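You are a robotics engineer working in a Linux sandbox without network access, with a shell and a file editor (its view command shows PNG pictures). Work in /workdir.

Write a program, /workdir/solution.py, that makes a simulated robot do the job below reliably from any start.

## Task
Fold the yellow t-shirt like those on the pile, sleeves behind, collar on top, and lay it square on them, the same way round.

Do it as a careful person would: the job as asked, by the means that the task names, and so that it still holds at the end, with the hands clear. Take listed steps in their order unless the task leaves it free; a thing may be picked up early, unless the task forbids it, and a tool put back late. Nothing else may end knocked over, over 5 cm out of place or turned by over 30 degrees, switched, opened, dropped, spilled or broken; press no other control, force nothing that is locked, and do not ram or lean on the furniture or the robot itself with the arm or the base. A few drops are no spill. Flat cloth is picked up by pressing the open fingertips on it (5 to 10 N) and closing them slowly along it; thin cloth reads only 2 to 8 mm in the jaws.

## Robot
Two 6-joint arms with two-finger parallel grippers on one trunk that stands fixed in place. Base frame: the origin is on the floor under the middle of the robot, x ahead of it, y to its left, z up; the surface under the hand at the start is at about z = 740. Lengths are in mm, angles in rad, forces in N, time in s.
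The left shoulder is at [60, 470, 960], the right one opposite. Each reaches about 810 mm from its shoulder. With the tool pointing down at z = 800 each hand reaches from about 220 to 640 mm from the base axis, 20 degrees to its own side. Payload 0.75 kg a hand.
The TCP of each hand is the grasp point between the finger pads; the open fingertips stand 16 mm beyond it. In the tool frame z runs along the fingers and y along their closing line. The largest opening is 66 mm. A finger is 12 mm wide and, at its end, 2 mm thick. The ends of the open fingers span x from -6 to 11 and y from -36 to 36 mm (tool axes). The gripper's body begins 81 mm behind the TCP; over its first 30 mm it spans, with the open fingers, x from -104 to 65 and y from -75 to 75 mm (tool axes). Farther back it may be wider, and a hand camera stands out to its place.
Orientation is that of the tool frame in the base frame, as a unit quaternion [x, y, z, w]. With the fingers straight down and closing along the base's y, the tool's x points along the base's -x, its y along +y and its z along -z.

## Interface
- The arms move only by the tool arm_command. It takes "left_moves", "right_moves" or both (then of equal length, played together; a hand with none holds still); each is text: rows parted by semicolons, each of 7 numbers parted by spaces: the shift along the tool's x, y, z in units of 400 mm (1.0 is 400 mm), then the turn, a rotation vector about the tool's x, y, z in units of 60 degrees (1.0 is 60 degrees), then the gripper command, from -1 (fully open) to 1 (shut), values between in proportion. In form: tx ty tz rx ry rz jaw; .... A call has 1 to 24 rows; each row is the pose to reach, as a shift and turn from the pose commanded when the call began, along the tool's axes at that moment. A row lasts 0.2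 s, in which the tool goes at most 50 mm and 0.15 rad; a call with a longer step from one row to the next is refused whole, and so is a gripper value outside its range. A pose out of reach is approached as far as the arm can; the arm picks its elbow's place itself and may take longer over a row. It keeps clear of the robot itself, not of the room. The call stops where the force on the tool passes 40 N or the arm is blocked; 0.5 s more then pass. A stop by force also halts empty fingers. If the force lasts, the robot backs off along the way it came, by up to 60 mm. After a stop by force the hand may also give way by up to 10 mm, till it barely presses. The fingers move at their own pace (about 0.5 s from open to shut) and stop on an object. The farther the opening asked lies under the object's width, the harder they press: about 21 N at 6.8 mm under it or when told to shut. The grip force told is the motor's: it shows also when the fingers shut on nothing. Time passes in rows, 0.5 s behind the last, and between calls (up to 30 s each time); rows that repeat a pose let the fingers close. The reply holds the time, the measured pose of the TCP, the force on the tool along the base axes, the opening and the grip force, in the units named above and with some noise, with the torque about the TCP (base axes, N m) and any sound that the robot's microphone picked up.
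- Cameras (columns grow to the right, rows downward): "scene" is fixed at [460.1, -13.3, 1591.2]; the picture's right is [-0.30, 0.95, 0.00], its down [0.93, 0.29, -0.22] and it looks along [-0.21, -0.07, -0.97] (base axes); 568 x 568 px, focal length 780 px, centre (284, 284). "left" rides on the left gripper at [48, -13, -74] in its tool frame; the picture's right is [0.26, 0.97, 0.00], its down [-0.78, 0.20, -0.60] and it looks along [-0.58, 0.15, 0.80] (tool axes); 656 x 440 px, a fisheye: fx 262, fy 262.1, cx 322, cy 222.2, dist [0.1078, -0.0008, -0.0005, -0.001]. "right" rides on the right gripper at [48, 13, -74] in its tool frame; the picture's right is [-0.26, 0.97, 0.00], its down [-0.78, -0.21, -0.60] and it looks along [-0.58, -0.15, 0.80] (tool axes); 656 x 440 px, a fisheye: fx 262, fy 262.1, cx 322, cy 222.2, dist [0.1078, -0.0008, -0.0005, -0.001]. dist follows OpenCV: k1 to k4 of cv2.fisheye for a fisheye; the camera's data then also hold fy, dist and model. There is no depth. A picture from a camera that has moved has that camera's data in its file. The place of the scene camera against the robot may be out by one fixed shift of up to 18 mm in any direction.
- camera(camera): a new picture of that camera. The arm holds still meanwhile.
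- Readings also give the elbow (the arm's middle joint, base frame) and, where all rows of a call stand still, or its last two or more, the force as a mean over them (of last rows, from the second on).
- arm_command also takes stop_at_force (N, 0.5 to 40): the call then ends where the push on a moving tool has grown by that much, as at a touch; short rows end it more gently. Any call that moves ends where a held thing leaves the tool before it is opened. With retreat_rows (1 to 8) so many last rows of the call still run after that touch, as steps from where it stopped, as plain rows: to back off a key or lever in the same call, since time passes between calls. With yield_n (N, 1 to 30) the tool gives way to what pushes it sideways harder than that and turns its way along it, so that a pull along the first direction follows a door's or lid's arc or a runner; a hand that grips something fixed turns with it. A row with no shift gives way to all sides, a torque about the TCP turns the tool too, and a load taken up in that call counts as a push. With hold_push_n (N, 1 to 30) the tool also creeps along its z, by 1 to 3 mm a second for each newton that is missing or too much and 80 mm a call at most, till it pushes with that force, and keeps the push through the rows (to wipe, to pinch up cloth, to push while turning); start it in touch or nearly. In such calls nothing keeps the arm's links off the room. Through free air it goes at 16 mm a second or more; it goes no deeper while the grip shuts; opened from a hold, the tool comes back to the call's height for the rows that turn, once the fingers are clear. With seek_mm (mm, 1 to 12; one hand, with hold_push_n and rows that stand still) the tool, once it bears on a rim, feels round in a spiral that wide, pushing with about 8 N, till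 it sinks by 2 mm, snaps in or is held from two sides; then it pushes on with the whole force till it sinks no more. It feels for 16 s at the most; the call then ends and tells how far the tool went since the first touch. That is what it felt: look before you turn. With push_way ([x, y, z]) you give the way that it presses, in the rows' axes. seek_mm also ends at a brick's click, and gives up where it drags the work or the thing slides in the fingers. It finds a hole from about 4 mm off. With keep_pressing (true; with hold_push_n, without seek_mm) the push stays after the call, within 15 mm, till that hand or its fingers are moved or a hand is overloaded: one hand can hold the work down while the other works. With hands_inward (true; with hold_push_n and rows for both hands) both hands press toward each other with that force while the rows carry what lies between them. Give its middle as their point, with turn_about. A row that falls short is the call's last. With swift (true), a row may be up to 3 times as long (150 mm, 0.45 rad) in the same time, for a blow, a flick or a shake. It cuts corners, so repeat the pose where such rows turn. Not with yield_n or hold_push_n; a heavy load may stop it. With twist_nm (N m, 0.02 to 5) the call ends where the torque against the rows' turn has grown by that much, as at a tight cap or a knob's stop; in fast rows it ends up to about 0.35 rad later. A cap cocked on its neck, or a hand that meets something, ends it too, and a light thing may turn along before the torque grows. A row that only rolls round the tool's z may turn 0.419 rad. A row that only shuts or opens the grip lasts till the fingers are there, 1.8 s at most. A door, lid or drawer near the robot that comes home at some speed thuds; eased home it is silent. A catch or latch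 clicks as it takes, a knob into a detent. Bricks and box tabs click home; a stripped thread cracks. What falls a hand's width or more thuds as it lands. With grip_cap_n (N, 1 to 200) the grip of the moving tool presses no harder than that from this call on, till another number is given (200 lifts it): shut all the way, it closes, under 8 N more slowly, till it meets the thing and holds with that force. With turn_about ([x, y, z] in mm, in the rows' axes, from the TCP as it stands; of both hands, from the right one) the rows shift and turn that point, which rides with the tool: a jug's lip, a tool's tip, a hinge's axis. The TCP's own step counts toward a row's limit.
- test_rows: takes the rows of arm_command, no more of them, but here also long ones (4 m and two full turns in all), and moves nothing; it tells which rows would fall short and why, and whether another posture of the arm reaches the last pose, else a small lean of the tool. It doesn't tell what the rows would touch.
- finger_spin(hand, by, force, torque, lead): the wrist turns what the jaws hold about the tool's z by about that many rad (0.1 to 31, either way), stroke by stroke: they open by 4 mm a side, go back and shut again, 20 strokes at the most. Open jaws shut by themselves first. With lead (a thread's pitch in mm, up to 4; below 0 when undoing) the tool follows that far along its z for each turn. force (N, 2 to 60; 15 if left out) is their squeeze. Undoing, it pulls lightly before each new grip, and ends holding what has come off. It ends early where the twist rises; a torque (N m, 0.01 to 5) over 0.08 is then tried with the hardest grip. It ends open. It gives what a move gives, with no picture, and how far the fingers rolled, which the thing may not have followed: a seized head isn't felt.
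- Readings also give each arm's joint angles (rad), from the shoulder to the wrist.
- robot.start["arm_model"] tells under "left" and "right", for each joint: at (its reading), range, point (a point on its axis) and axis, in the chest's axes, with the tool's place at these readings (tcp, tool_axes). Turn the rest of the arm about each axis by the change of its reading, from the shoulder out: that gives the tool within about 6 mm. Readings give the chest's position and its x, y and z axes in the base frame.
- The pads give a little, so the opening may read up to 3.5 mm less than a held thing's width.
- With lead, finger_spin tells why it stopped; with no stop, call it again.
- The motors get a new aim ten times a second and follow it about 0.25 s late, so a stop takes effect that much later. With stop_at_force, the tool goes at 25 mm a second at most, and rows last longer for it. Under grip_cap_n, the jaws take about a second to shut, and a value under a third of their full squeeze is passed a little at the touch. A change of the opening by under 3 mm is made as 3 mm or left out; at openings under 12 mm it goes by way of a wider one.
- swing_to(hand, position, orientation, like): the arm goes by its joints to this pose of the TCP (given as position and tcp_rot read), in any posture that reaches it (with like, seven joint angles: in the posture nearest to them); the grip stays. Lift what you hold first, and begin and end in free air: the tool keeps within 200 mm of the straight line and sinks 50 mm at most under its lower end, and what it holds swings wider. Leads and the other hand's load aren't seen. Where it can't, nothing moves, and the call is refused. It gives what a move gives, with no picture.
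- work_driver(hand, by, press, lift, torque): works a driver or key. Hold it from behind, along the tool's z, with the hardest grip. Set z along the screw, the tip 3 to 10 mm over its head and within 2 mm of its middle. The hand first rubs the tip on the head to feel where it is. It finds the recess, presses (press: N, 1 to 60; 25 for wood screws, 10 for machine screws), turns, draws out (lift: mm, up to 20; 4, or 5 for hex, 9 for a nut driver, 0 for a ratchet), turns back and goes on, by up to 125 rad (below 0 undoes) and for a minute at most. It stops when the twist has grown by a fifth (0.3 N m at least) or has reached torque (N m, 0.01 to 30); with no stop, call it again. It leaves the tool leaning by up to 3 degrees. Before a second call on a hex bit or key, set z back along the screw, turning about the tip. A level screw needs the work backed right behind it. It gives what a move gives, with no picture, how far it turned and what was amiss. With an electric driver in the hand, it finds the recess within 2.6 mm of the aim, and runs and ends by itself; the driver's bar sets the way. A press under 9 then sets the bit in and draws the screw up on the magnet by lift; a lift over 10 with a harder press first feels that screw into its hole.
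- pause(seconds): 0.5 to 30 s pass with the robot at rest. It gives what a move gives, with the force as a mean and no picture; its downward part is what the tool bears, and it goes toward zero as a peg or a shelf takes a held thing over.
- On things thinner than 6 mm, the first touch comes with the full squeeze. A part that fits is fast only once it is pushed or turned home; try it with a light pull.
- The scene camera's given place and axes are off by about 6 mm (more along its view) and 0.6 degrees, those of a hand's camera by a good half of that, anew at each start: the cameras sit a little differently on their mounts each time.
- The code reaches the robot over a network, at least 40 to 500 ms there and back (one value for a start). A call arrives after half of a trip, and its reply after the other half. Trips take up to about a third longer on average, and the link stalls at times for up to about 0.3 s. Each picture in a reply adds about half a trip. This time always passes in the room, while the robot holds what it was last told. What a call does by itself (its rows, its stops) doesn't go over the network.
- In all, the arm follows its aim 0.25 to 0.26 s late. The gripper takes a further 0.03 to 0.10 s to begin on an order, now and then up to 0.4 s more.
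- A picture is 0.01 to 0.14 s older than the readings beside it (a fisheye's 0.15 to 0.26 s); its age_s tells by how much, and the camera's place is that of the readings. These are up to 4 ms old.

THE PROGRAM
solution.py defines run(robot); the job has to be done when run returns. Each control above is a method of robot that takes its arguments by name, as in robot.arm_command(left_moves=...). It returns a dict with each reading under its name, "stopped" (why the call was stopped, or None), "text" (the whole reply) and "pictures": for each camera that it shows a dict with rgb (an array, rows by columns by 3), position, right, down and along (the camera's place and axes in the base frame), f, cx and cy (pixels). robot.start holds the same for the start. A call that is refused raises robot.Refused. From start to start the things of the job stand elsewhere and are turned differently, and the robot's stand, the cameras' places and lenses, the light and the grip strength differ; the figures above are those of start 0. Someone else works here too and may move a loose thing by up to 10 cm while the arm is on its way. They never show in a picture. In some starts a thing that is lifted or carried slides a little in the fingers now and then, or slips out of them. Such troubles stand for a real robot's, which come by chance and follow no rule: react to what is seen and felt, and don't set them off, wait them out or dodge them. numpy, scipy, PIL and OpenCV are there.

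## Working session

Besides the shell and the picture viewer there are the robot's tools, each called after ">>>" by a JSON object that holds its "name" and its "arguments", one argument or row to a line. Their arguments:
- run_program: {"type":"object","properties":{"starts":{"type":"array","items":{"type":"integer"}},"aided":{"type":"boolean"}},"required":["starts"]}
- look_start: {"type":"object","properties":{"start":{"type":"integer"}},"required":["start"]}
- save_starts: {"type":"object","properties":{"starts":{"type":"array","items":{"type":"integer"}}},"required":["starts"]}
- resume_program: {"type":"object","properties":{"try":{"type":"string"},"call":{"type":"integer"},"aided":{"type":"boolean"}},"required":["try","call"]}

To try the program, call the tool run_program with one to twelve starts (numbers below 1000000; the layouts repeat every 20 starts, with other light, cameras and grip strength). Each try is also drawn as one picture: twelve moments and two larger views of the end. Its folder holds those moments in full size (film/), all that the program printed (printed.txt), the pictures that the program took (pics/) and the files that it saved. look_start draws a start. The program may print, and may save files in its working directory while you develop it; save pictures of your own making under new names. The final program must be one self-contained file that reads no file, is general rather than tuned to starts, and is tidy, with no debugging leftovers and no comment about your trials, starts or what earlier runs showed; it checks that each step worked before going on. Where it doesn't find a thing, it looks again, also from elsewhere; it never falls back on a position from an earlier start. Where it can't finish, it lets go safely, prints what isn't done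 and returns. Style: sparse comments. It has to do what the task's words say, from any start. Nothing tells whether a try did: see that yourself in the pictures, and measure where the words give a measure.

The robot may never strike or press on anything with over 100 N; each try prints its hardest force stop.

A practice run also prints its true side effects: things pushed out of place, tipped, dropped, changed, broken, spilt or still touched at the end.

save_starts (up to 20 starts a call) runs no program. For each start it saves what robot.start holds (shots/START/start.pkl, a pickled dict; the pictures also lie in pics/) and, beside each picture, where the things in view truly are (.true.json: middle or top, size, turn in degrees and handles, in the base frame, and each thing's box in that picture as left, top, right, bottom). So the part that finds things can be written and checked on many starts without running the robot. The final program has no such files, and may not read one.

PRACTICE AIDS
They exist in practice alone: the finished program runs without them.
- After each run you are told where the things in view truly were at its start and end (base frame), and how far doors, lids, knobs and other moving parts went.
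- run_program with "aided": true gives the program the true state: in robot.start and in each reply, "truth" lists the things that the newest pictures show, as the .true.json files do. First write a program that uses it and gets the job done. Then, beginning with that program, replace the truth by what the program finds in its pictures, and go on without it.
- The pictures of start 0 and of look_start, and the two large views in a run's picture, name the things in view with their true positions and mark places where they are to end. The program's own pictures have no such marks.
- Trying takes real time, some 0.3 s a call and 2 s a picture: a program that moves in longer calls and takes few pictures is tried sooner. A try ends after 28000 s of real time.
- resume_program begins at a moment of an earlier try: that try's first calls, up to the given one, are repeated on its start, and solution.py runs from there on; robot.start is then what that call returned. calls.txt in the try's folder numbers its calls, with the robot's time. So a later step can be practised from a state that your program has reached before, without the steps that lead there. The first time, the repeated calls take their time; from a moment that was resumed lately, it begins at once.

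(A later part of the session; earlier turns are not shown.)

```bash
cd /workdir && cat src/h_job.py; cat dev.py; cat build.py
```

```text
# ---------------------------------------------------------------- the job

HEM_CORNER, SHOULDER_SEAM, PRINT = vec(171.0, 0.0), vec(150.0, 398.0), vec(0.0, 325.0)
WAIST = 236.0
SIDE_LINE = {'left': (22.0, -94.0), 'right': (182.0, -99.0)}


class Shirt:
    """What a survey shows of the shirt."""

    def __init__(self, mask, printed):
        self.mask, self.field = mask, Field(mask, CORNER, CELL)
        self.lie, self.misfit = fit_lie(mask)
        self.face_up = (printed & mask & (norm(GRID - self.lie.place(PRINT)) < 80)).sum() * CELL ** 2 > 2500
        self.far = 1.0 if self.lie.place(vec(100, 230))[0] > self.lie.place(vec(-100, 230))[0] else -1.0
        self.collar = bearing(self.lie.place(vec(0, 330)) - self.lie.place(vec(0, 130)))
        mark(self.lie.place(OUTLINE))  #dev
        log('   lie', self.lie.numbers.round(), f'misfit {self.misfit:.3f} up {self.face_up} collar {self.collar:.0f}')  #dev

    def bare(self, own, margin=12.0):
        """Whether no other part of the shirt lies on or under this point of it."""
        main, flap, _ = self.lie.layers(self.lie.place(own))
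        return (flap if self.lie.depth(own) > 0 else main) > margin

    def graspable(self, own):
        return self.bare(own) or abs(self.lie.depth(own)) < 50

    def hem_corner(self, side):
        spot = self.lie.place(HEM_CORNER * (side, 1))
        pts = GRID[self.mask & (norm(GRID - spot) < 55)]
        if len(pts) == 0:
            return None
        return inside(self.mask, pts[np.argmax(pts @ unit(spot - self.lie.place(vec(110 * side, 70))))], 17.0)

    def point(self, own):
        spot, _, misfit = locate(self.lie, self.field, own)
        pts = GRID[self.field.d < -12]
        return (spot if self.field(spot) < -12 else pts[np.argmin(norm(pts - spot))]), misfit


def hold_line(left, right):
    """Spots for pinching a line between both hands; None if they can't take it."""
    if left is None or not (pinchable('left', left) and pinchable('right', right)) or not 15 < bearing(left - right) < 165:
        return None
    return {'left': (left, bearing(left - right)), 'right': (right, bearing(left - right))}


def fold_edge(mask, printed, angle):
    """The middle of the folded edge behind the print, and the bearing from there to the collar."""
    pose, across = Pose(GRID[printed].mean(0), angle), np.arange(-75.0, 76, 15)
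    for _ in range(3):
        slope, back = np.polyfit(across, [extent(mask, pose.place(0, u), pose.angle, 6.0)[0] for u in across], 1)
        pose = Pose(pose.middle, pose.angle - np.degrees(np.arctan(slope)))
    pose = Pose(pose.place(back, 0), pose.angle)
    log('    fold', pose.middle.round(), round(pose.angle), 'print', round(-back), 'length', round(extent(mask, pose.middle, pose.angle, 70.0)[1]),  #dev
        [np.round(extent(mask, pose.place(s, 0), pose.angle + 90)).astype(int).tolist() for s in (15, 40, 80, 120, 160, 185, 215)])  #dev
    return pose


def in_the_way(pile):
    return over(pile.corners()[..., 1].max(0), -200) + 0.1 * np.abs(pile.angle + 30)


def out_of_reach(pile):
    """How far the pile lies from where both hands get to its right side."""
    corner = pile.place(-98, -80)
    return over(norm(corner - shoulder('left')[:2]), 670) + over(270, corner[..., 0]) + 0.5 * over(pile.middle[..., 0], 420) + over(np.abs(pile.angle + 45), 12)


class Job(Table):
    def look(self, tag='', z=TABLE + 4):
        """The shirt's outline on the level z, and its print."""
        for right, left in ((-130, 300), (-350, 450), (-30, 200)):
            views = self.survey(right, left)
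            mask, printed = from_above(views, z, self.pile.solid())
            parts = blobs(mask, 5000)
            if parts:
                record(self, tag, views, parts[0], z)  #dev
                say(self, f'look {len(RECORDS) - 1} {tag} area {parts[0].sum() * 9e-3:.0f}')  #dev
                return parts[0], printed & parts[0]
        raise Trouble('the shirt is not to be seen')

    # ------------------------------------------------------------ opening the shirt out

    def far_end(self):
        pts = GRID[mask := self.look('trail')[0]]
        pts = pts[norm(pts - pts[np.argmin(pts[:, 1])]) < 150]
        return inside(mask, pts[np.argmax(norm(pts - self.tip('left')[:2]))], 13.0)

    def shake_out(self, shirt):
        """Hang the shirt from a corner, take its lowest point too and lay it down stretched between them."""
        corners = [shirt.hem_corner(side) for side in (1, -1) if shirt.misfit < 0.15 and shirt.graspable(HEM_CORNER * (side, 1))]
        corners = [p for p in corners if p is not None and pinchable('left', p)]
        if not corners:
            pts = rim(shirt.mask)
            pts = pts[(norm(pts - shoulder('left')[:2]) < 680) & (pts[:, 0] > CHEST + 10)]
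            if len(pts) == 0:
                raise Trouble('the shirt is out of reach')
            self.pinch({'left': (inside(shirt.mask, pts[np.argmax(norm(pts - GRID[shirt.mask].mean(0)))], 24.0), None)}, 50.0)
            self.trail()
            corners = [self.far_end()]
            self.must({'left': (vec(420, 480, TABLE + 70),)})
            self.release(['left'], 45.0)
        self.pinch({'left': (corners[0], None)})
        self.trail()
        self.pinch({'right': (self.far_end(), None)})
        self.lay(vec(650, -140), 98, 1, 330)

    def side_to_hold(self, shirt):
        """A side of the shirt with its hem corner for the left hand and its shoulder for the right one."""
        for side in (-shirt.far, shirt.far) if shirt.face_up else (shirt.far, -shirt.far):
            if shirt.graspable(HEM_CORNER * (side, 1)) and shirt.graspable(SHOULDER_SEAM * (side, 1)):
                spots = hold_line(shirt.hem_corner(side), shirt.point(SHOULDER_SEAM * (side, 1))[0])
                if spots:
                    return spots
        return None

    def middle_line(self, shirt):
        """The ends of the line that halves the shirt, if it lies open, face up and with its collar to the right."""
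        if not (shirt.face_up and shirt.misfit < 0.13 and abs(wrap(shirt.collar + 90)) < 35
                and all(shirt.lie.depth(vec(u, v)) > 0 for u in (-100, 100) for v in (20, 420))):
            return None
        line = Pose(shirt.lie.place(vec(0, WAIST)), shirt.collar + 90)
        near, far = extent(shirt.mask, line.middle, line.angle)
        spots = {'left': line.place(min(far, 175) - 24, 0), 'right': line.place(max(near, -175) + 24, 0)}
        if not all(pinchable(h, spots[h]) for h in HANDS):
            return None
        return {'left': (spots['left'], line.angle), 'right': (spots['right'], aim(line.angle, -10))}

    def open_out(self):
        for _ in range(9):
            shirt = Shirt(*self.look('open'))
            line = self.middle_line(shirt)
            if line:
                return line
            stop_if_late(self)  #dev
            side = self.side_to_hold(shirt) if shirt.misfit < 0.22 else None
            if side:
                self.pinch(side)
                self.lay(vec(282, -70), 90, -1, 415, 402)
            else:
                self.shake_out(shirt)
        raise Trouble('the shirt does not open out')

    # ------------------------------------------------------------ folding

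    def halve(self, line):
        """Lift the shirt by its middle line and drape it on the table, the hem's half under the collar's."""
        self.pinch(line)
        span, turn = self.span() + 14, 45 - bearing(self.tip('left') - self.tip('right'))
        fold = Pose(vec(288, 160), -45.0)

        def pose(ahead, up, less=0):
            return {h: (at(fold.place(ahead, (h == 'left') * (span - less)), TABLE + up), Rot.from_euler('z', turn, degrees=True) * self.wish[h][1]) for h in HANDS}

        self.together([{h: (self.wish[h][0] + 70 * UP,) for h in HANDS}, pose(150, 275), pose(302, 290), pose(302, 250),
                       pose(52, 30), pose(12, 14), pose(0, 10, 14)], step=40, rest=1)
        say(self, 'halved')  #dev
        self.check_hold()
        self.release(HANDS)

    def measure_half(self):
        """The halved shirt's outline, and the middle of its fold with the bearing of the collar."""
        mask, printed = self.look('half', TABLE + 8)
        fold = fold_edge(mask, printed, -45.0)
        return mask, fold

    def fold_sides(self, fold):
        """Hang the halved shirt from its right side's fold line and lay it on the pile so that both sides come under it."""
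        r = {'left': aim(0, 25), 'right': aim(180, 22)}
        self.pinch({h: (fold.place(*SIDE_LINE[h]), Rot.from_euler('z', fold.angle, degrees=True) * r[h]) for h in HANDS}, 50.0)
        ahead = {h: fold.own(self.tip(h)[:2])[0] - 5 * SIDE[h] - 122 for h in HANDS}

        def over_pile(aside, up):
            return {h: (at(self.pile.place(ahead[h], aside), PILE_TOP + up), Rot.from_euler('z', self.pile.angle, degrees=True) * r[h]) for h in HANDS}

        self.together([{h: (at(self.wish[h][0][:2] + aside * polar(fold.angle + 90), z),) for h in HANDS} for aside, z in ((20, TABLE + 80), (120, PILE_TOP + 330))]
                      + [over_pile(-69, 365)], rest=3)
        say(self, f'hang {np.round([over_pile(-69, 365)[h][0] for h in HANDS]).tolist()}')  #dev
        self.check_hold()
        self.loaded = True
        self.together([over_pile(141, 155)], step=35, rest=1)
        say(self, f'turn {np.round([over_pile(141, 155)[h][0] for h in HANDS]).tolist()}')  #dev
        self.together([over_pile(*p) for p in ((92, 163), (28, 125), (-50, 48), (-86, 24))], step=30, rest=1)
        say(self, f'laid {np.round([over_pile(-86, 24)[h][0] for h in HANDS]).tolist()}')  #dev
        self.release(HANDS)

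    def fold_onto_pile(self):
        self.slide_pile(in_the_way)
        self.halve(self.open_out())
        self.slide_pile(out_of_reach, self.measure_half()[0])
        self.fold_sides(self.measure_half()[1])
        self.see_pile(self.pile)


def run(robot):
    job = Job(robot)
    job.calibrate()
    job.find_pile()
    for _ in range(6):
        try:
            job.fold_onto_pile()
            break
        except Trouble as trouble:
            log('TROUBLE', trouble)  #dev
            job.let_go()
            if job.loaded or late(job):  #dev
                break  #dev
    job.return_pile()


import time, pickle
T0 = time.time()
KNOWN = {'arm_model', 'stopped', 'text', 'truth', 'pictures', 'clock', 'chest position', 'chest axes'} | {h + k for h in HANDS for k in ('_position', '_tcp_rot', '_contact_force', '_mean force', '_moment', '_grip_width', '_grip_force', '_joint angles', '_elbow', " joints allow a turn about the tool's z of")}
np.set_printoptions(linewidth=200, suppress=True, legacy='1.25')
RECORDS = []


def log(*a):
    with open('log.txt', 'a') as f:
        print(*a, file=f)


def note_sent(g):
    with open('sent.pkl', 'ab') as f:
        pickle.dump((g.now['clock'], {h: (p, r.as_quat()) for h, (p, r) in g.sent.items()}, dict(g.jaw)), f)


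def note_reply(g):
    odd = {k: v for k, v in g.now.items() if k not in KNOWN and v and k != 'stops so far'}
    if odd or g.now['stopped']:
        log('   ODD', str(g.now['stopped'])[:90], str(odd)[:200])
        if g.now['stopped']:
            say(g, 'stop')
            log('      joints', g.now['left_joint angles'], g.now['right_joint angles'], g.now['left_moment'], g.now['right_moment'])


def truth_of(g, name='yellow t-shirt'):
    return [t for t in g.now.get('truth', []) if t['name'] == name]


def say(g, tag=''):
    s = f"[{g.now['clock']:.1f} {time.time()-T0:.0f}s] {tag}"
    for h in HANDS:
        f = g.now.get(h + '_mean force', g.now[h + '_contact_force'])
        s += f" | {h[0]} {np.round(g.tip(h)).astype(int)} d{np.round(-g.lag(h)).astype(int)} F{np.round(f).astype(int)} w{g.width(h)}"
    log(s)
    for t in truth_of(g):
        log('     own', np.array(t['own_corners']).astype(int).tolist(), 'neck', np.array(t['neck']).astype(int).tolist(), 'open', t['lies_open'], 'top', t['top_z'])


def record(g, tag, views, mask, z=744.0, **extra):
    acc, n = np.zeros((*GRID.shape[:2], 3), np.float32), np.zeros(GRID.shape[:2], np.float32)
    for v in views:
        px = np.float32(v.pixel(np.dstack([GRID, np.full(GRID.shape[:2], z)])))
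        w = cv2.remap(np.float32(v.clear), px, None, cv2.INTER_LINEAR) / (1 + (norm(GRID - v.at[:2]) / 300) ** 8)
        acc += cv2.remap(v.rgb, px, None, cv2.INTER_LINEAR) * w[..., None]
        n += w
    RECORDS.append(dict(tag=tag, clock=g.now['clock'], mask=mask, rgb=np.uint8(acc / (n[..., None] + 1e-12)), truth=g.now.get('truth', []),
                        views=[{k: x for k, x in v.__dict__.items() if k not in ("cloth", "clear", "shown")} for v in views], error=g.error, marks=[], **extra))
    flush()


def mark(*pts):
    if RECORDS:
        RECORDS[-1]['marks'] += [np.array(p) for p in pts]
        flush()


def flush():
    with open(f'rec{len(RECORDS) - 1:03d}.pkl', 'wb') as f:
        pickle.dump(RECORDS[-1], f)


def variant():
    import os
    for k in range(99):
        try:
            os.mkdir(f'/workdir/v/claim{k}')
            return k
        except FileExistsError:
            pass


LATE = 330


def late(g):
    return g.now['clock'] > LATE


def stop_if_late(g):
    if late(g):
        raise Trouble('late')


def say_pile(g):
    T = sorted(SEEN.get('pile', []), key=lambda t: -t['centre'][2])
    if T:
        top = Pose(vec(*T[0]['centre'][:2]), wrap(T[0]['yaw'] + 90))
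        log('      true pile', top.middle, round(top.angle), 'lower', top.own(vec(*T[-1]['centre'][:2])).round(), round(wrap(T[-1]['yaw'] - T[0]['yaw'])))
        for t in SEEN.get('shirt', []):
            log('      on pile: corners', top.own(np.array(t['corners'])[:, :2]).round().astype(int).tolist(), 'own', top.own(np.array(t['own_corners'])[:, :2]).round().astype(int).tolist(), 'neck', top.own(vec(*t['neck'][:2])).round(), 'top', t['top_z']) if g.loaded else None
    SEEN.clear()


SEEN = {}


def view(self, h):
    reply = self.robot.camera(camera=h)
    for key, name in (('pile', 'folded yellow t-shirt'), ('shirt', 'yellow t-shirt')):
        found = [t for t in reply.get('truth', []) if t['name'] == name]
        if found:
            SEEN[key] = found
    return View(reply['pictures'][h], h, self.read(h)).correct(self.error[h])


Arms.view = view
import sys,glob,re
# build.py final | build.py dev [exp file]
parts=[open(f).read() for f in sorted(glob.glob('/workdir/src/[a-z]_*.py'))]
s=''.join(parts)
if sys.argv[1]=='final':
    s=''.join(l for l in s.splitlines(True) if not l.rstrip().endswith('#dev'))
else:
    s+=open('/workdir/dev.py').read()
    for f in sys.argv[2:]: s+=open(f).read()
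open('/workdir/solution.py','w').write(s)
print(len(s.splitlines()),'lines')
```

```bash
cd /workdir && cat recs.py fin.py; ls runs | tail -40 | tr '\n' ' '; for s in $(ls -d runs/026_start*); do echo "== $s"; grep -E "look|TROUBLE|lie" $s/log.txt | cut -c1-75 | awk '/look/{printf "%s %s | ", $1, $5} /TROUBLE/{printf "%s ", $0} END{print ""}' | cut -c1-600; done
```

```text
import sys,glob,pickle,cv2,numpy as np,os
X=(130,850); Y=(-330,650)
def cell(p): return (int((Y[1]-p[1])/3),int((X[1]-p[0])/3))
def draw(r,title='',k=1.0,X=X,Y=Y,truth=True):
    i0,i1=int((X[0]-120)/3),int((X[1]-120)/3); j0,j1=int((Y[0]+780)/3),int((Y[1]+780)/3)
    im=r['rgb'][i0:i1,j0:j1][::-1,::-1,::-1].copy(); m=r['mask'][i0:i1,j0:j1][::-1,::-1].astype(np.uint8)
    im=cv2.resize(im,None,fx=k,fy=k,interpolation=cv2.INTER_CUBIC if k>1 else cv2.INTER_AREA)
    f=lambda p:(int(((780+0)*0+(-780+3*(j1-1))-p[1])/3*k+k/2),int(((120+3*(i1-1))-p[0])/3*k+k/2))
    cs=cv2.findContours(cv2.resize(m,None,fx=k,fy=k,interpolation=cv2.INTER_NEAREST),cv2.RETR_EXTERNAL,cv2.CHAIN_APPROX_NONE)[0]
    cv2.drawContours(im,cs,-1,(0,120,0),1)
    for t in r['truth'] if truth else []:
        if t['name']=='yellow t-shirt':
            for n,p in zip('HHSSN',t['own_corners']+[t['neck']]): cv2.putText(im,n,(f(p)[0]-4,f(p)[1]+4),0,0.4,(255,0,0),1)
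    for p in r['marks']:
        if p.ndim==1: cv2.drawMarker(im,f(p),(0,0,255),cv2.MARKER_TILTED_CROSS,8,2)
        else: cv2.polylines(im,[np.int32([f(q) for q in p])],True,(255,0,255),1)
    cv2.putText(im,title+' '+r['tag'],(3,13),0,0.45,(0,255,255),1)
    return im
def load(d): return [pickle.load(open(f,'rb')) for f in sorted(glob.glob(d+'/rec*.pkl'))]
def sheet(ims,cols,out='v/m.png'):
    ims=list(ims)
    while len(ims)%cols: ims.append(np.zeros_like(ims[0]))
    cv2.imwrite(out,np.vstack([np.hstack(ims[i:i+cols]) for i in range(0,len(ims),cols)]))
if __name__=='__main__':
    # recs.py RUN starts(comma|all) tags(comma|all) cols scale
    run,starts,tags,cols,k=sys.argv[1],sys.argv[2],sys.argv[3],int(sys.argv[4]),float(sys.argv[5])
    ds=sorted(glob.glob(f'runs/{run}_*')) if starts=='all' else [glob.glob(f'runs/{run}_start{s}')[0] for s in starts.split(',')]
    ims=[]
    for d in ds:
        R=load(d)
        for i,r in enumerate(R):
            if tags=='all' or r['tag'] in tags.split(',') or (tags=='last' and i==len(R)-1): ims.append(draw(r,f"{d.split('start')[-1]}:{i}",k))
    print(len(ims)); sheet(ims,cols)
import sys
from tools import *
import recs
from ends import top,rect_on
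# fin.py RUN [starts]: half fold, packet on pile right after laying, and at the end (top views, pile frame)
run=sys.argv[1]; want=sys.argv[2].split(',') if len(sys.argv)>2 else None
ims=[]
for d in sorted(glob.glob(f'runs/{run}_*'),key=lambda d:int(d.split('start')[-1])):
    n=d.split('start')[-1]
    if want and n not in want: continue
    R=recs.load(d); tags=[r['tag'] for r in R]
    laid=[float(l[1:].split()[0]) for l in open(d+'/log.txt') if '] laid [' in l]
    if not laid: continue
    i=min(i for i,r in enumerate(R) if r['clock']>laid[-1]); j=max([k for k in range(i) if tags[k]=='pile'] or [i]); h=max(k for k in range(i) if tags[k]=='half')
    pose=lambda q:(q.mean(0),bearing(q[0]-q[3]))
    m=R[h]['marks']; c=GRID[R[h]['mask']].mean(0)
    row=[top(R[h],c,-45,748,half=260,s=1.25*260/175),rect_on(top(R[i],*pose(R[j]['marks'][0]),797))]
    if len(sys.argv)<=3: row.append(rect_on(top(R[-1],*pose(R[-1]['marks'][0]),797)))
    cv2.putText(row[0],n,(3,15),0,0.5,(255,255,0),1); ims+=row
recs.sheet(ims,6 if len(ims)>3 else 3)
022_start4 023_start4 024_start4 025_start12 026_start0 026_start1 026_start10 026_start12 026_start13 026_start17 026_start18 026_start3 026_start4 026_start5 026_start7 026_start8 027_start17 028_start17 029_start17 030_start17 031_start17 032_start17 033_start17 034_start17 035_start17 036_start17 037_start17 038_start17 039_start17 040_start17 041_start17 042_start17 043_start17 044_start1 044_start10 044_start13 044_start17 044_start7 044_start8 045_start17 == runs/026_start0
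[33.3 open | [55.9 trail | [78.6 trail | TROUBLE a place on the cloth is out of reach [87.8 open | [109.2 trail | [131.6 trail | [155.4 open | [175.6 trail | [200.1 open | [221.2 trail | [244.0 trail | [269.2 open | [290.7 trail | [313.7 trail | [338.9 open | TROUBLE late 
== runs/026_start1
[44.6 open | [69.9 trail | [95.0 trail | [124.0 open | [147.0 trail | [172.3 trail | [200.2 open | [223.0 trail | [249.0 trail | TROUBLE a place on the cloth is out of reach [260.4 open | [282.5 trail | [308.4 trail | [332.2 open | TROUBLE late 
== runs/026_start10
[47.8 open | [72.8 trail | [99.9 trail | [129.8 open | [159.9 open | [186.5 s3 | [210.3 strip | 
== runs/026_start12
[68.7 open | [95.3 trail | [123.1 trail | [156.2 open | [186.3 open | [214.2 s3 | [239.1 strip | 
== runs/026_start13
[59.2 open | [84.5 trail | [109.2 trail | [136.9 open | [164.4 open | [190.7 open | [216.1 s3 | [238.8 strip | 
== runs/026_start17
[42.7 open | [66.1 trail | [90.7 trail | TROUBLE a place on the cloth is out of reach [101.3 open | [123.9 trail | [148.5 trail | [173.5 open | [200.0 open | [224.6 s3 | [247.0 strip | 
== runs/026_start18
[36.1 open | [59.0 trail | [83.2 trail | [106.6 open | [135.0 open | [160.2 open | [183.9 s3 | [205.3 strip | 
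== runs/026_start3
[55.0 open | [78.2 trail | [102.2 trail | [129.0 open | [151.8 trail | [176.2 trail | [202.6 open | [225.8 trail | [249.7 trail | [277.2 open | [304.5 open | [329.1 s3 | [351.0 strip | TROUBLE the sides did not fold straight 
== runs/026_start4
[35.1 open | [59.6 trail | [83.1 trail | [108.2 open | [128.5 trail | [153.2 open | [178.6 open | [205.1 open | [228.3 s3 | [250.0 strip | 
== runs/026_start5
[38.4 open | [62.8 trail | [86.9 trail | TROUBLE a place on the cloth is out of reach [96.6 open | TROUBLE stopped in row 4 (left hand): the force on the tool passed its limi [109.6 open | [132.1 trail | [155.7 trail | [182.1 open | [203.1 trail | [228.4 open | [255.2 open | [282.2 open | [307.0 s3 | [329.4 strip | 
== runs/026_start7
[50.7 open | [76.8 trail | [103.6 trail | [133.2 open | [165.0 open | [195.2 open | [221.8 s3 | [251.6 strip | 
== runs/026_start8
[47.2 open | [71.6 trail | [97.6 trail | [132.9 open | [156.8 trail | [184.1 open | [217.5 open | [247.1 open | [273.6 s3 | [297.4 strip | 
```

```bash
cd /workdir && python recs.py 026 3,4,5,7,8 open,trail 7 0.85
```

```text
45
```

View /workdir/v/m.png

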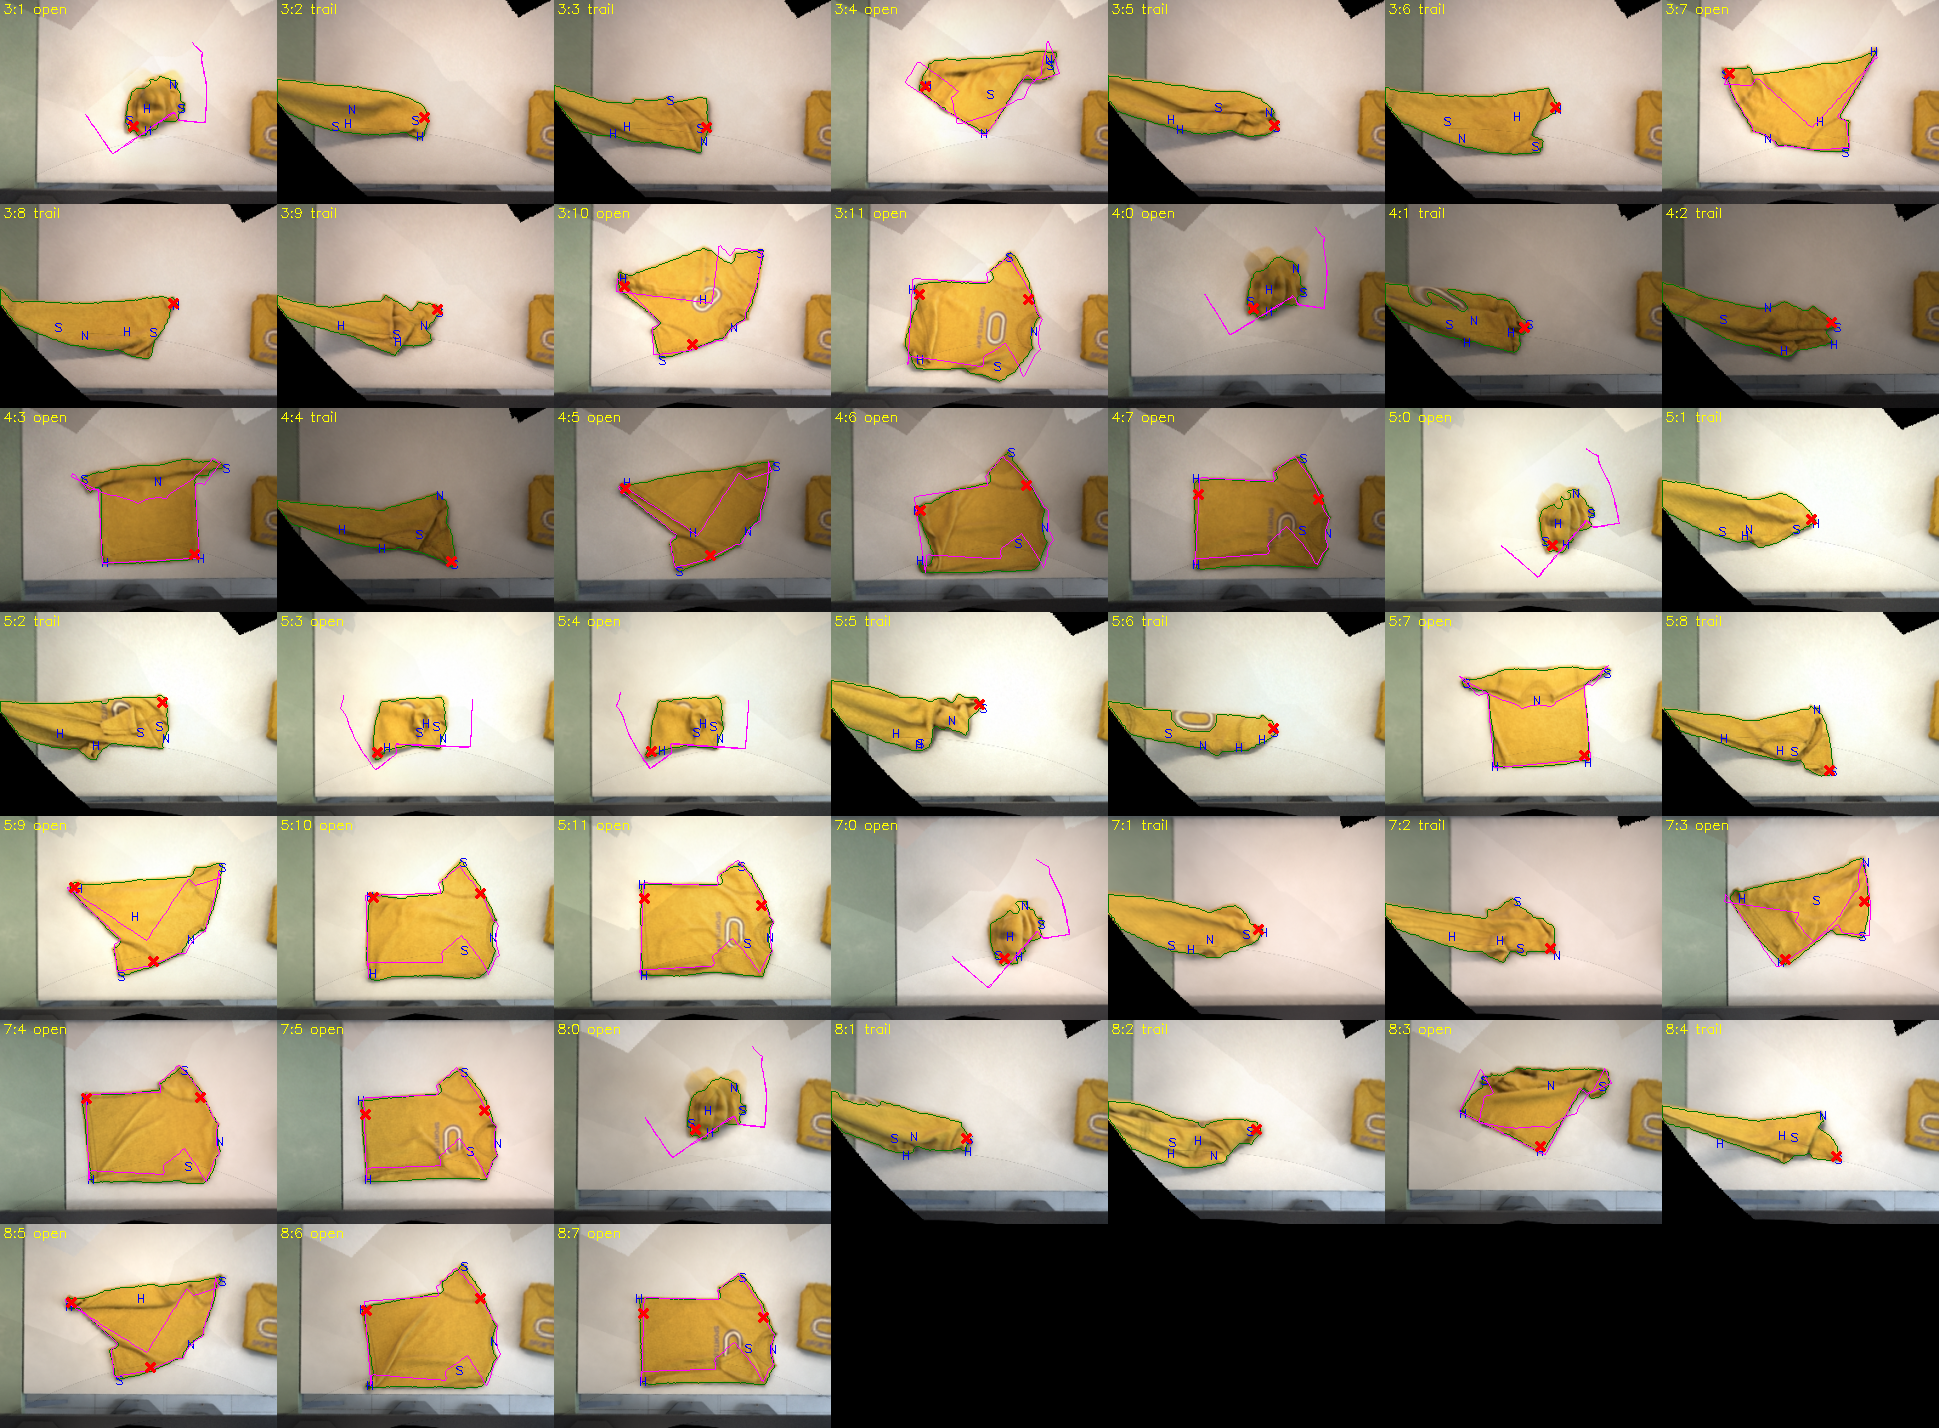

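```bash
cd /workdir && python recs.py 026 10,12,13,17,18 open,trail 7 0.85 && cp v/m.png v/m1.png && python recs.py 045 17 all 4 1.4
```

```text
30
10
```

View /workdir/v/m1.png

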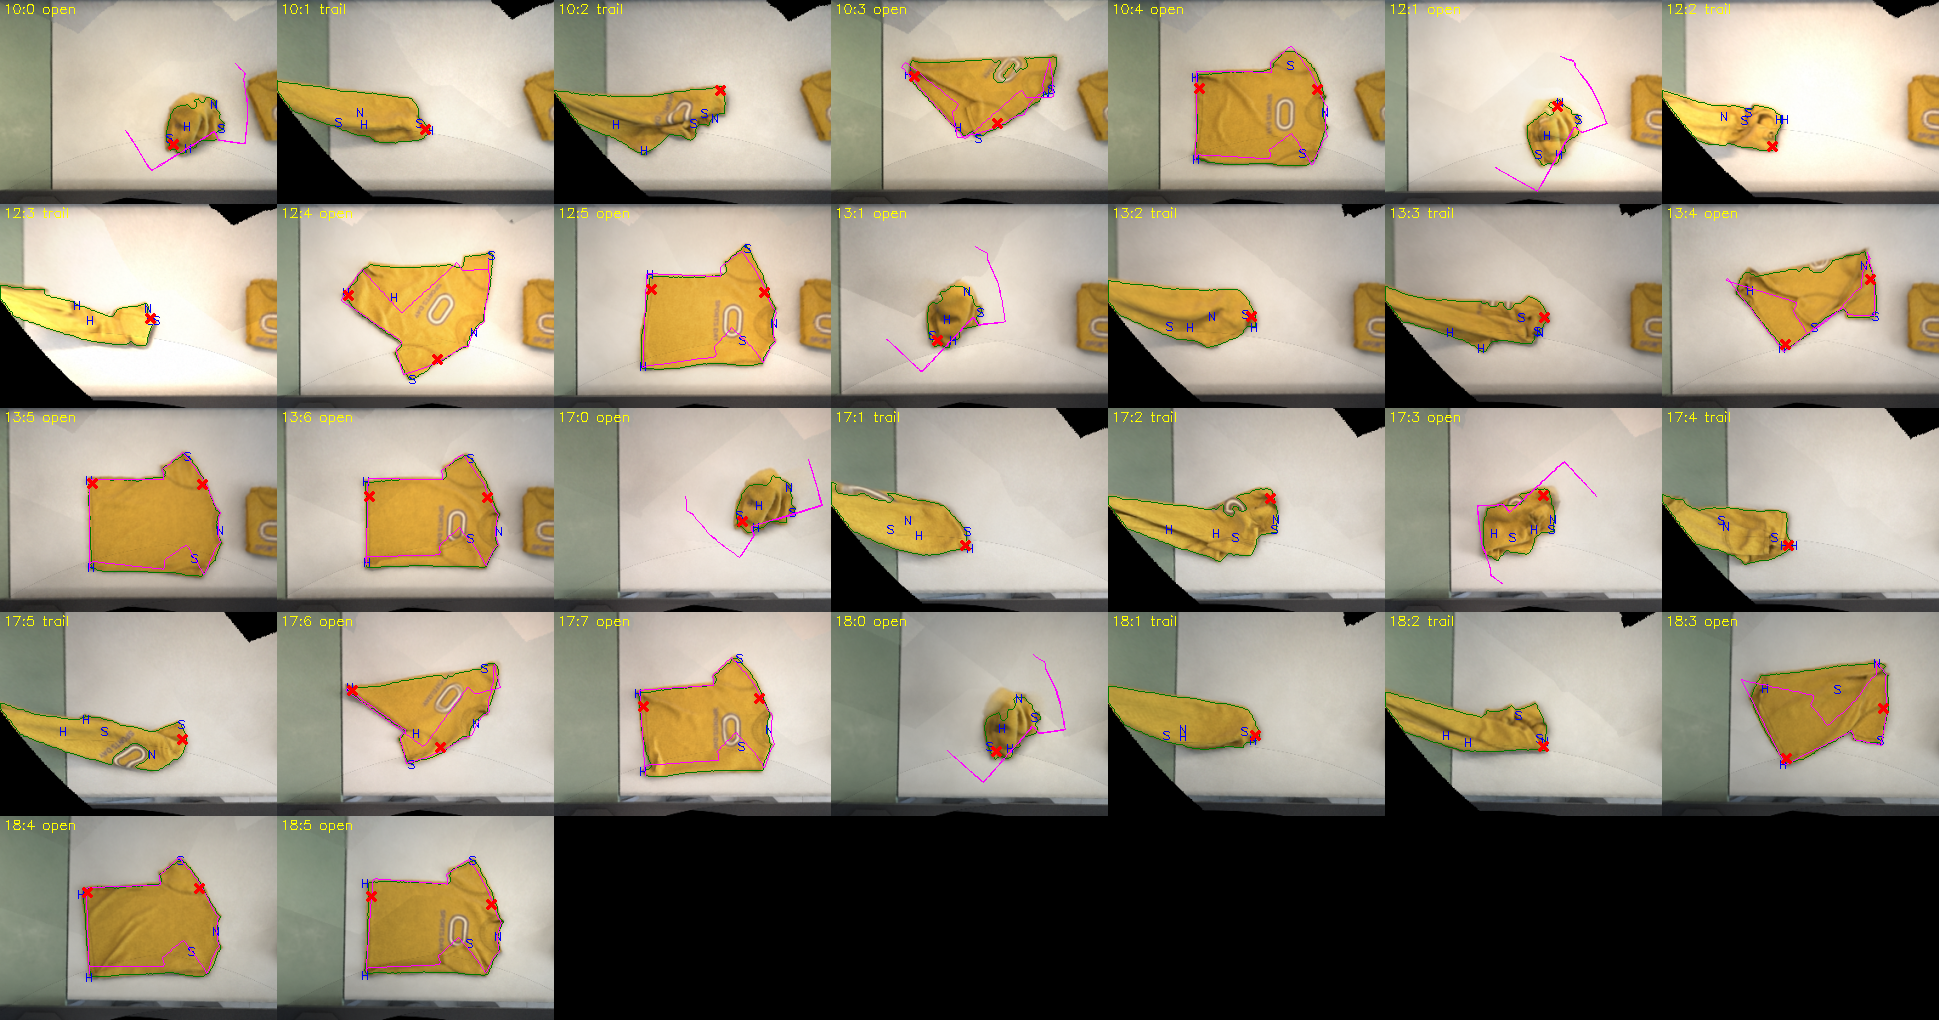

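View /workdir/v/m.png

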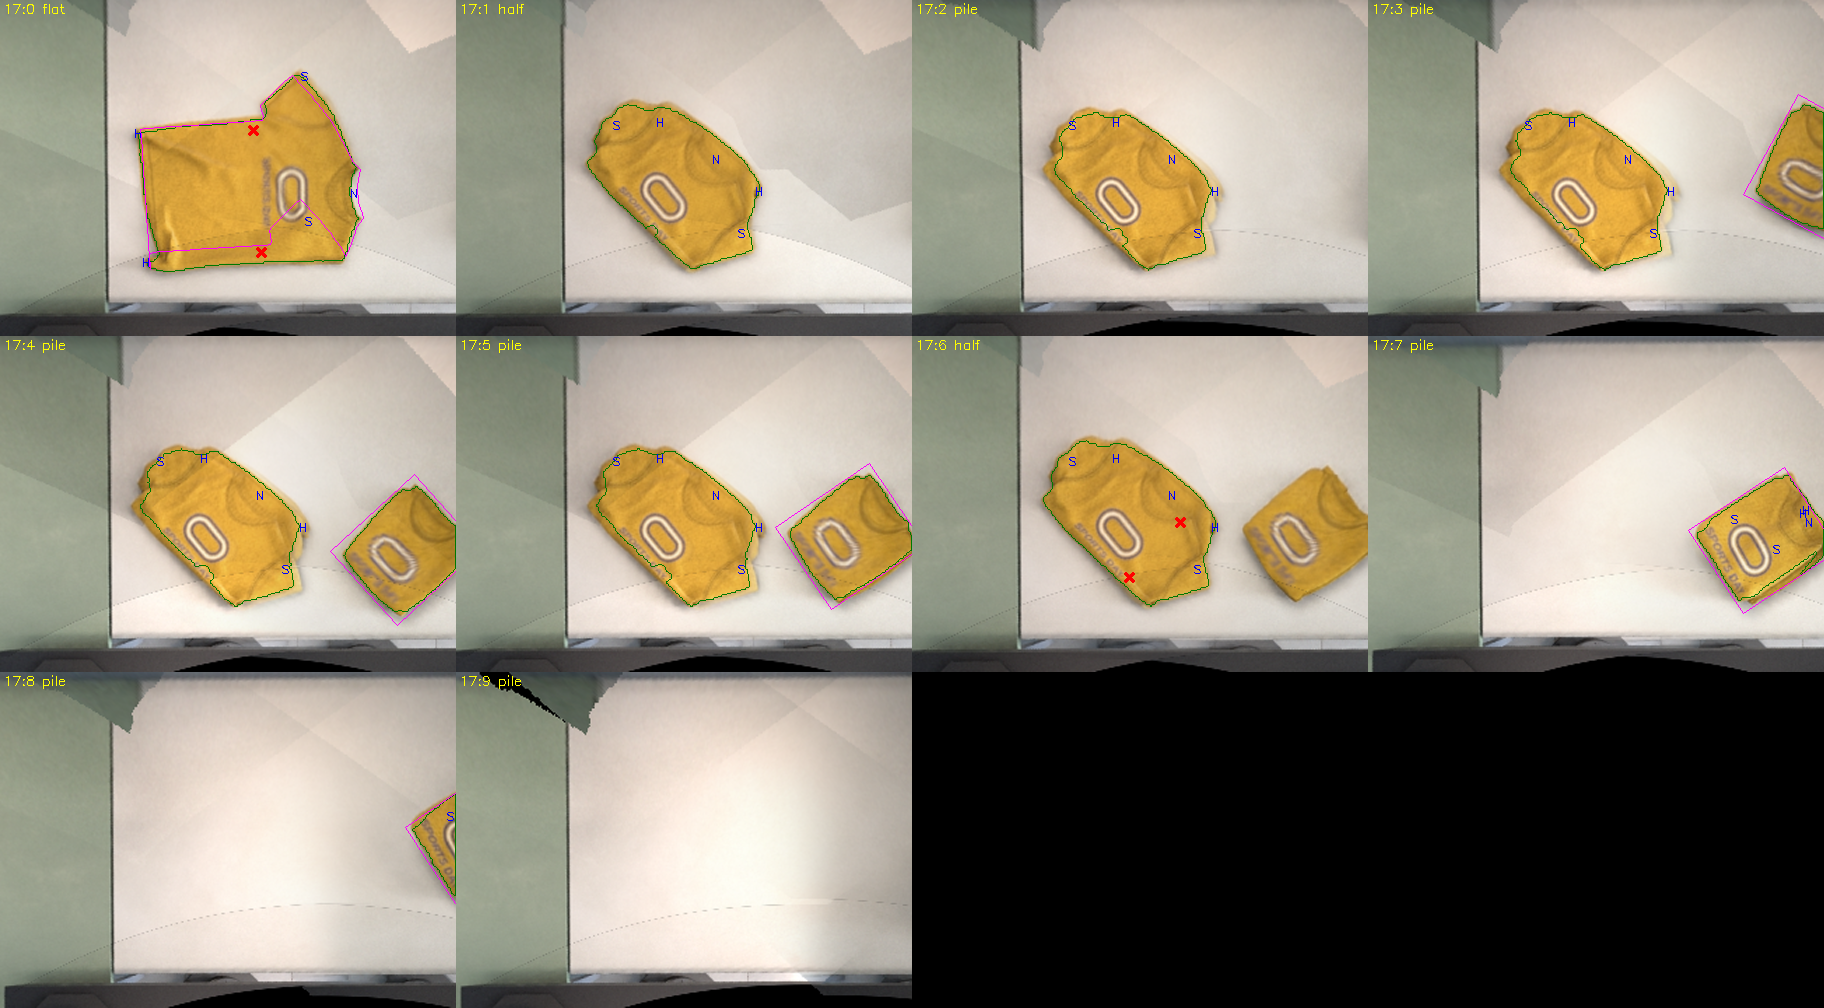

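```bash
cd /workdir && python recs.py 026 0,1 open,trail 7 0.85; for s in 0 1; do grep -E -A2 "look.*open" runs/026_start$s/log.txt | grep -E "lie|look" | cut -c1-90; done; grep -E "look.*trail" runs/026_start0/log.txt | cut -c1-150 | head -3
```

```text
28
[33.3 66s] look 0 open area 25 | l [ 272  299 1234] d[ 3 -1  0] F[ 6 -6 10] w0.0 | r [ 270
   lie [270.  -1. 137. 575.  65.] misfit 2.429 up False collar -43
[87.8 428s] look 3 open area 31 | l [ 271  299 1234] d[ 2 -1 -1] F[ 5 -4 10] w0.0 | r [ 27
   lie [270.  -0. -48. 377.  69.] misfit 1.793 up False collar 133
[155.4 913s] look 6 open area 97 | l [ 272  299 1233] d[ 2 -1 -2] F[ 4 -4  6] w0.0 | r [ 2
   lie [ 46.   7.  95. 641. 147.] misfit 0.106 up True collar 100
[200.1 1198s] look 8 open area 68 | l [ 270  299 1234] d[ 0 -1 -1] F[ 6 -5 10] w0.0 | r [ 
   lie [159.  14. 104. 677.  89.] misfit 0.406 up False collar 83
[269.2 1589s] look 11 open area 62 | l [ 272  299 1231] d[ 3 -1 -3] F[ 5 -5  9] w0.0 | r [
   lie [ 90.   1. -82. 463. 103.] misfit 0.509 up False collar -82
[338.9 1874s] look 14 open area 75 | l [ 271  299 1233] d[ 1 -1 -2] F[ 6 -4  8] w0.0 | r [
   lie [ 23. -12. 104. 659. 111.] misfit 0.311 up False collar 88
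[44.6 78s] look 0 open area 27 | l [ 269  300 1234] d[-1  0 -1] F[ 5 -5  9] w0.0 | r [ 270
   lie [ 90.   1. 141. 505.  95.] misfit 2.206 up False collar 141
[124.0 614s] look 3 open area 87 | l [ 269  299 1234] d[-1 -1  0] F[ 4 -5  8] w0.0 | r [ 2
   lie [253.  -1.  96. 647. 102.] misfit 0.174 up False collar -85
[200.2 1157s] look 6 open area 86 | l [ 269  301 1234] d[-1  1  0] F[ 4 -5  9] w0.0 | r [ 
   lie [ 82.  14. 107. 658. 127.] misfit 0.138 up False collar 115
[260.4 1528s] look 9 open area 41 | l [ 271  301 1234] d[1 1 0] F[ 5 -5  9] w0.0 | r [ 270
   lie [270.  -1. -45. 380.  67.] misfit 1.084 up False collar 135
[332.2 1818s] look 12 open area 111 | l [ 270  301 1234] d[ 0  1 -1] F[ 4 -5  9] w0.0 | r 
   lie [321.  59.  98. 607. 130.] misfit 0.059 up False collar -125
[55.9 220s] look 1 trail area 76 | l [423 441 944] d[3 2 4] F[0 0 3] w7.1 | r [ 270 -128 1233] d[ 0  2 -1] F[ 0 -4 -6] w0.0
[78.6 379s] look 2 trail area 79 | l [421 435 941] d[ 1 -4  1] F[2 0 3] w3.1 | r [ 270 -125 1228] d[ 0  6 -7] F[ 0  0 -2] w0.0
[109.2 600s] look 4 trail area 69 | l [422 440 943] d[2 1 3] F[0 0 3] w7.1 | r [ 272 -127 1230] d[ 2  3 -5] F[ 4 10 10] w0.0
```

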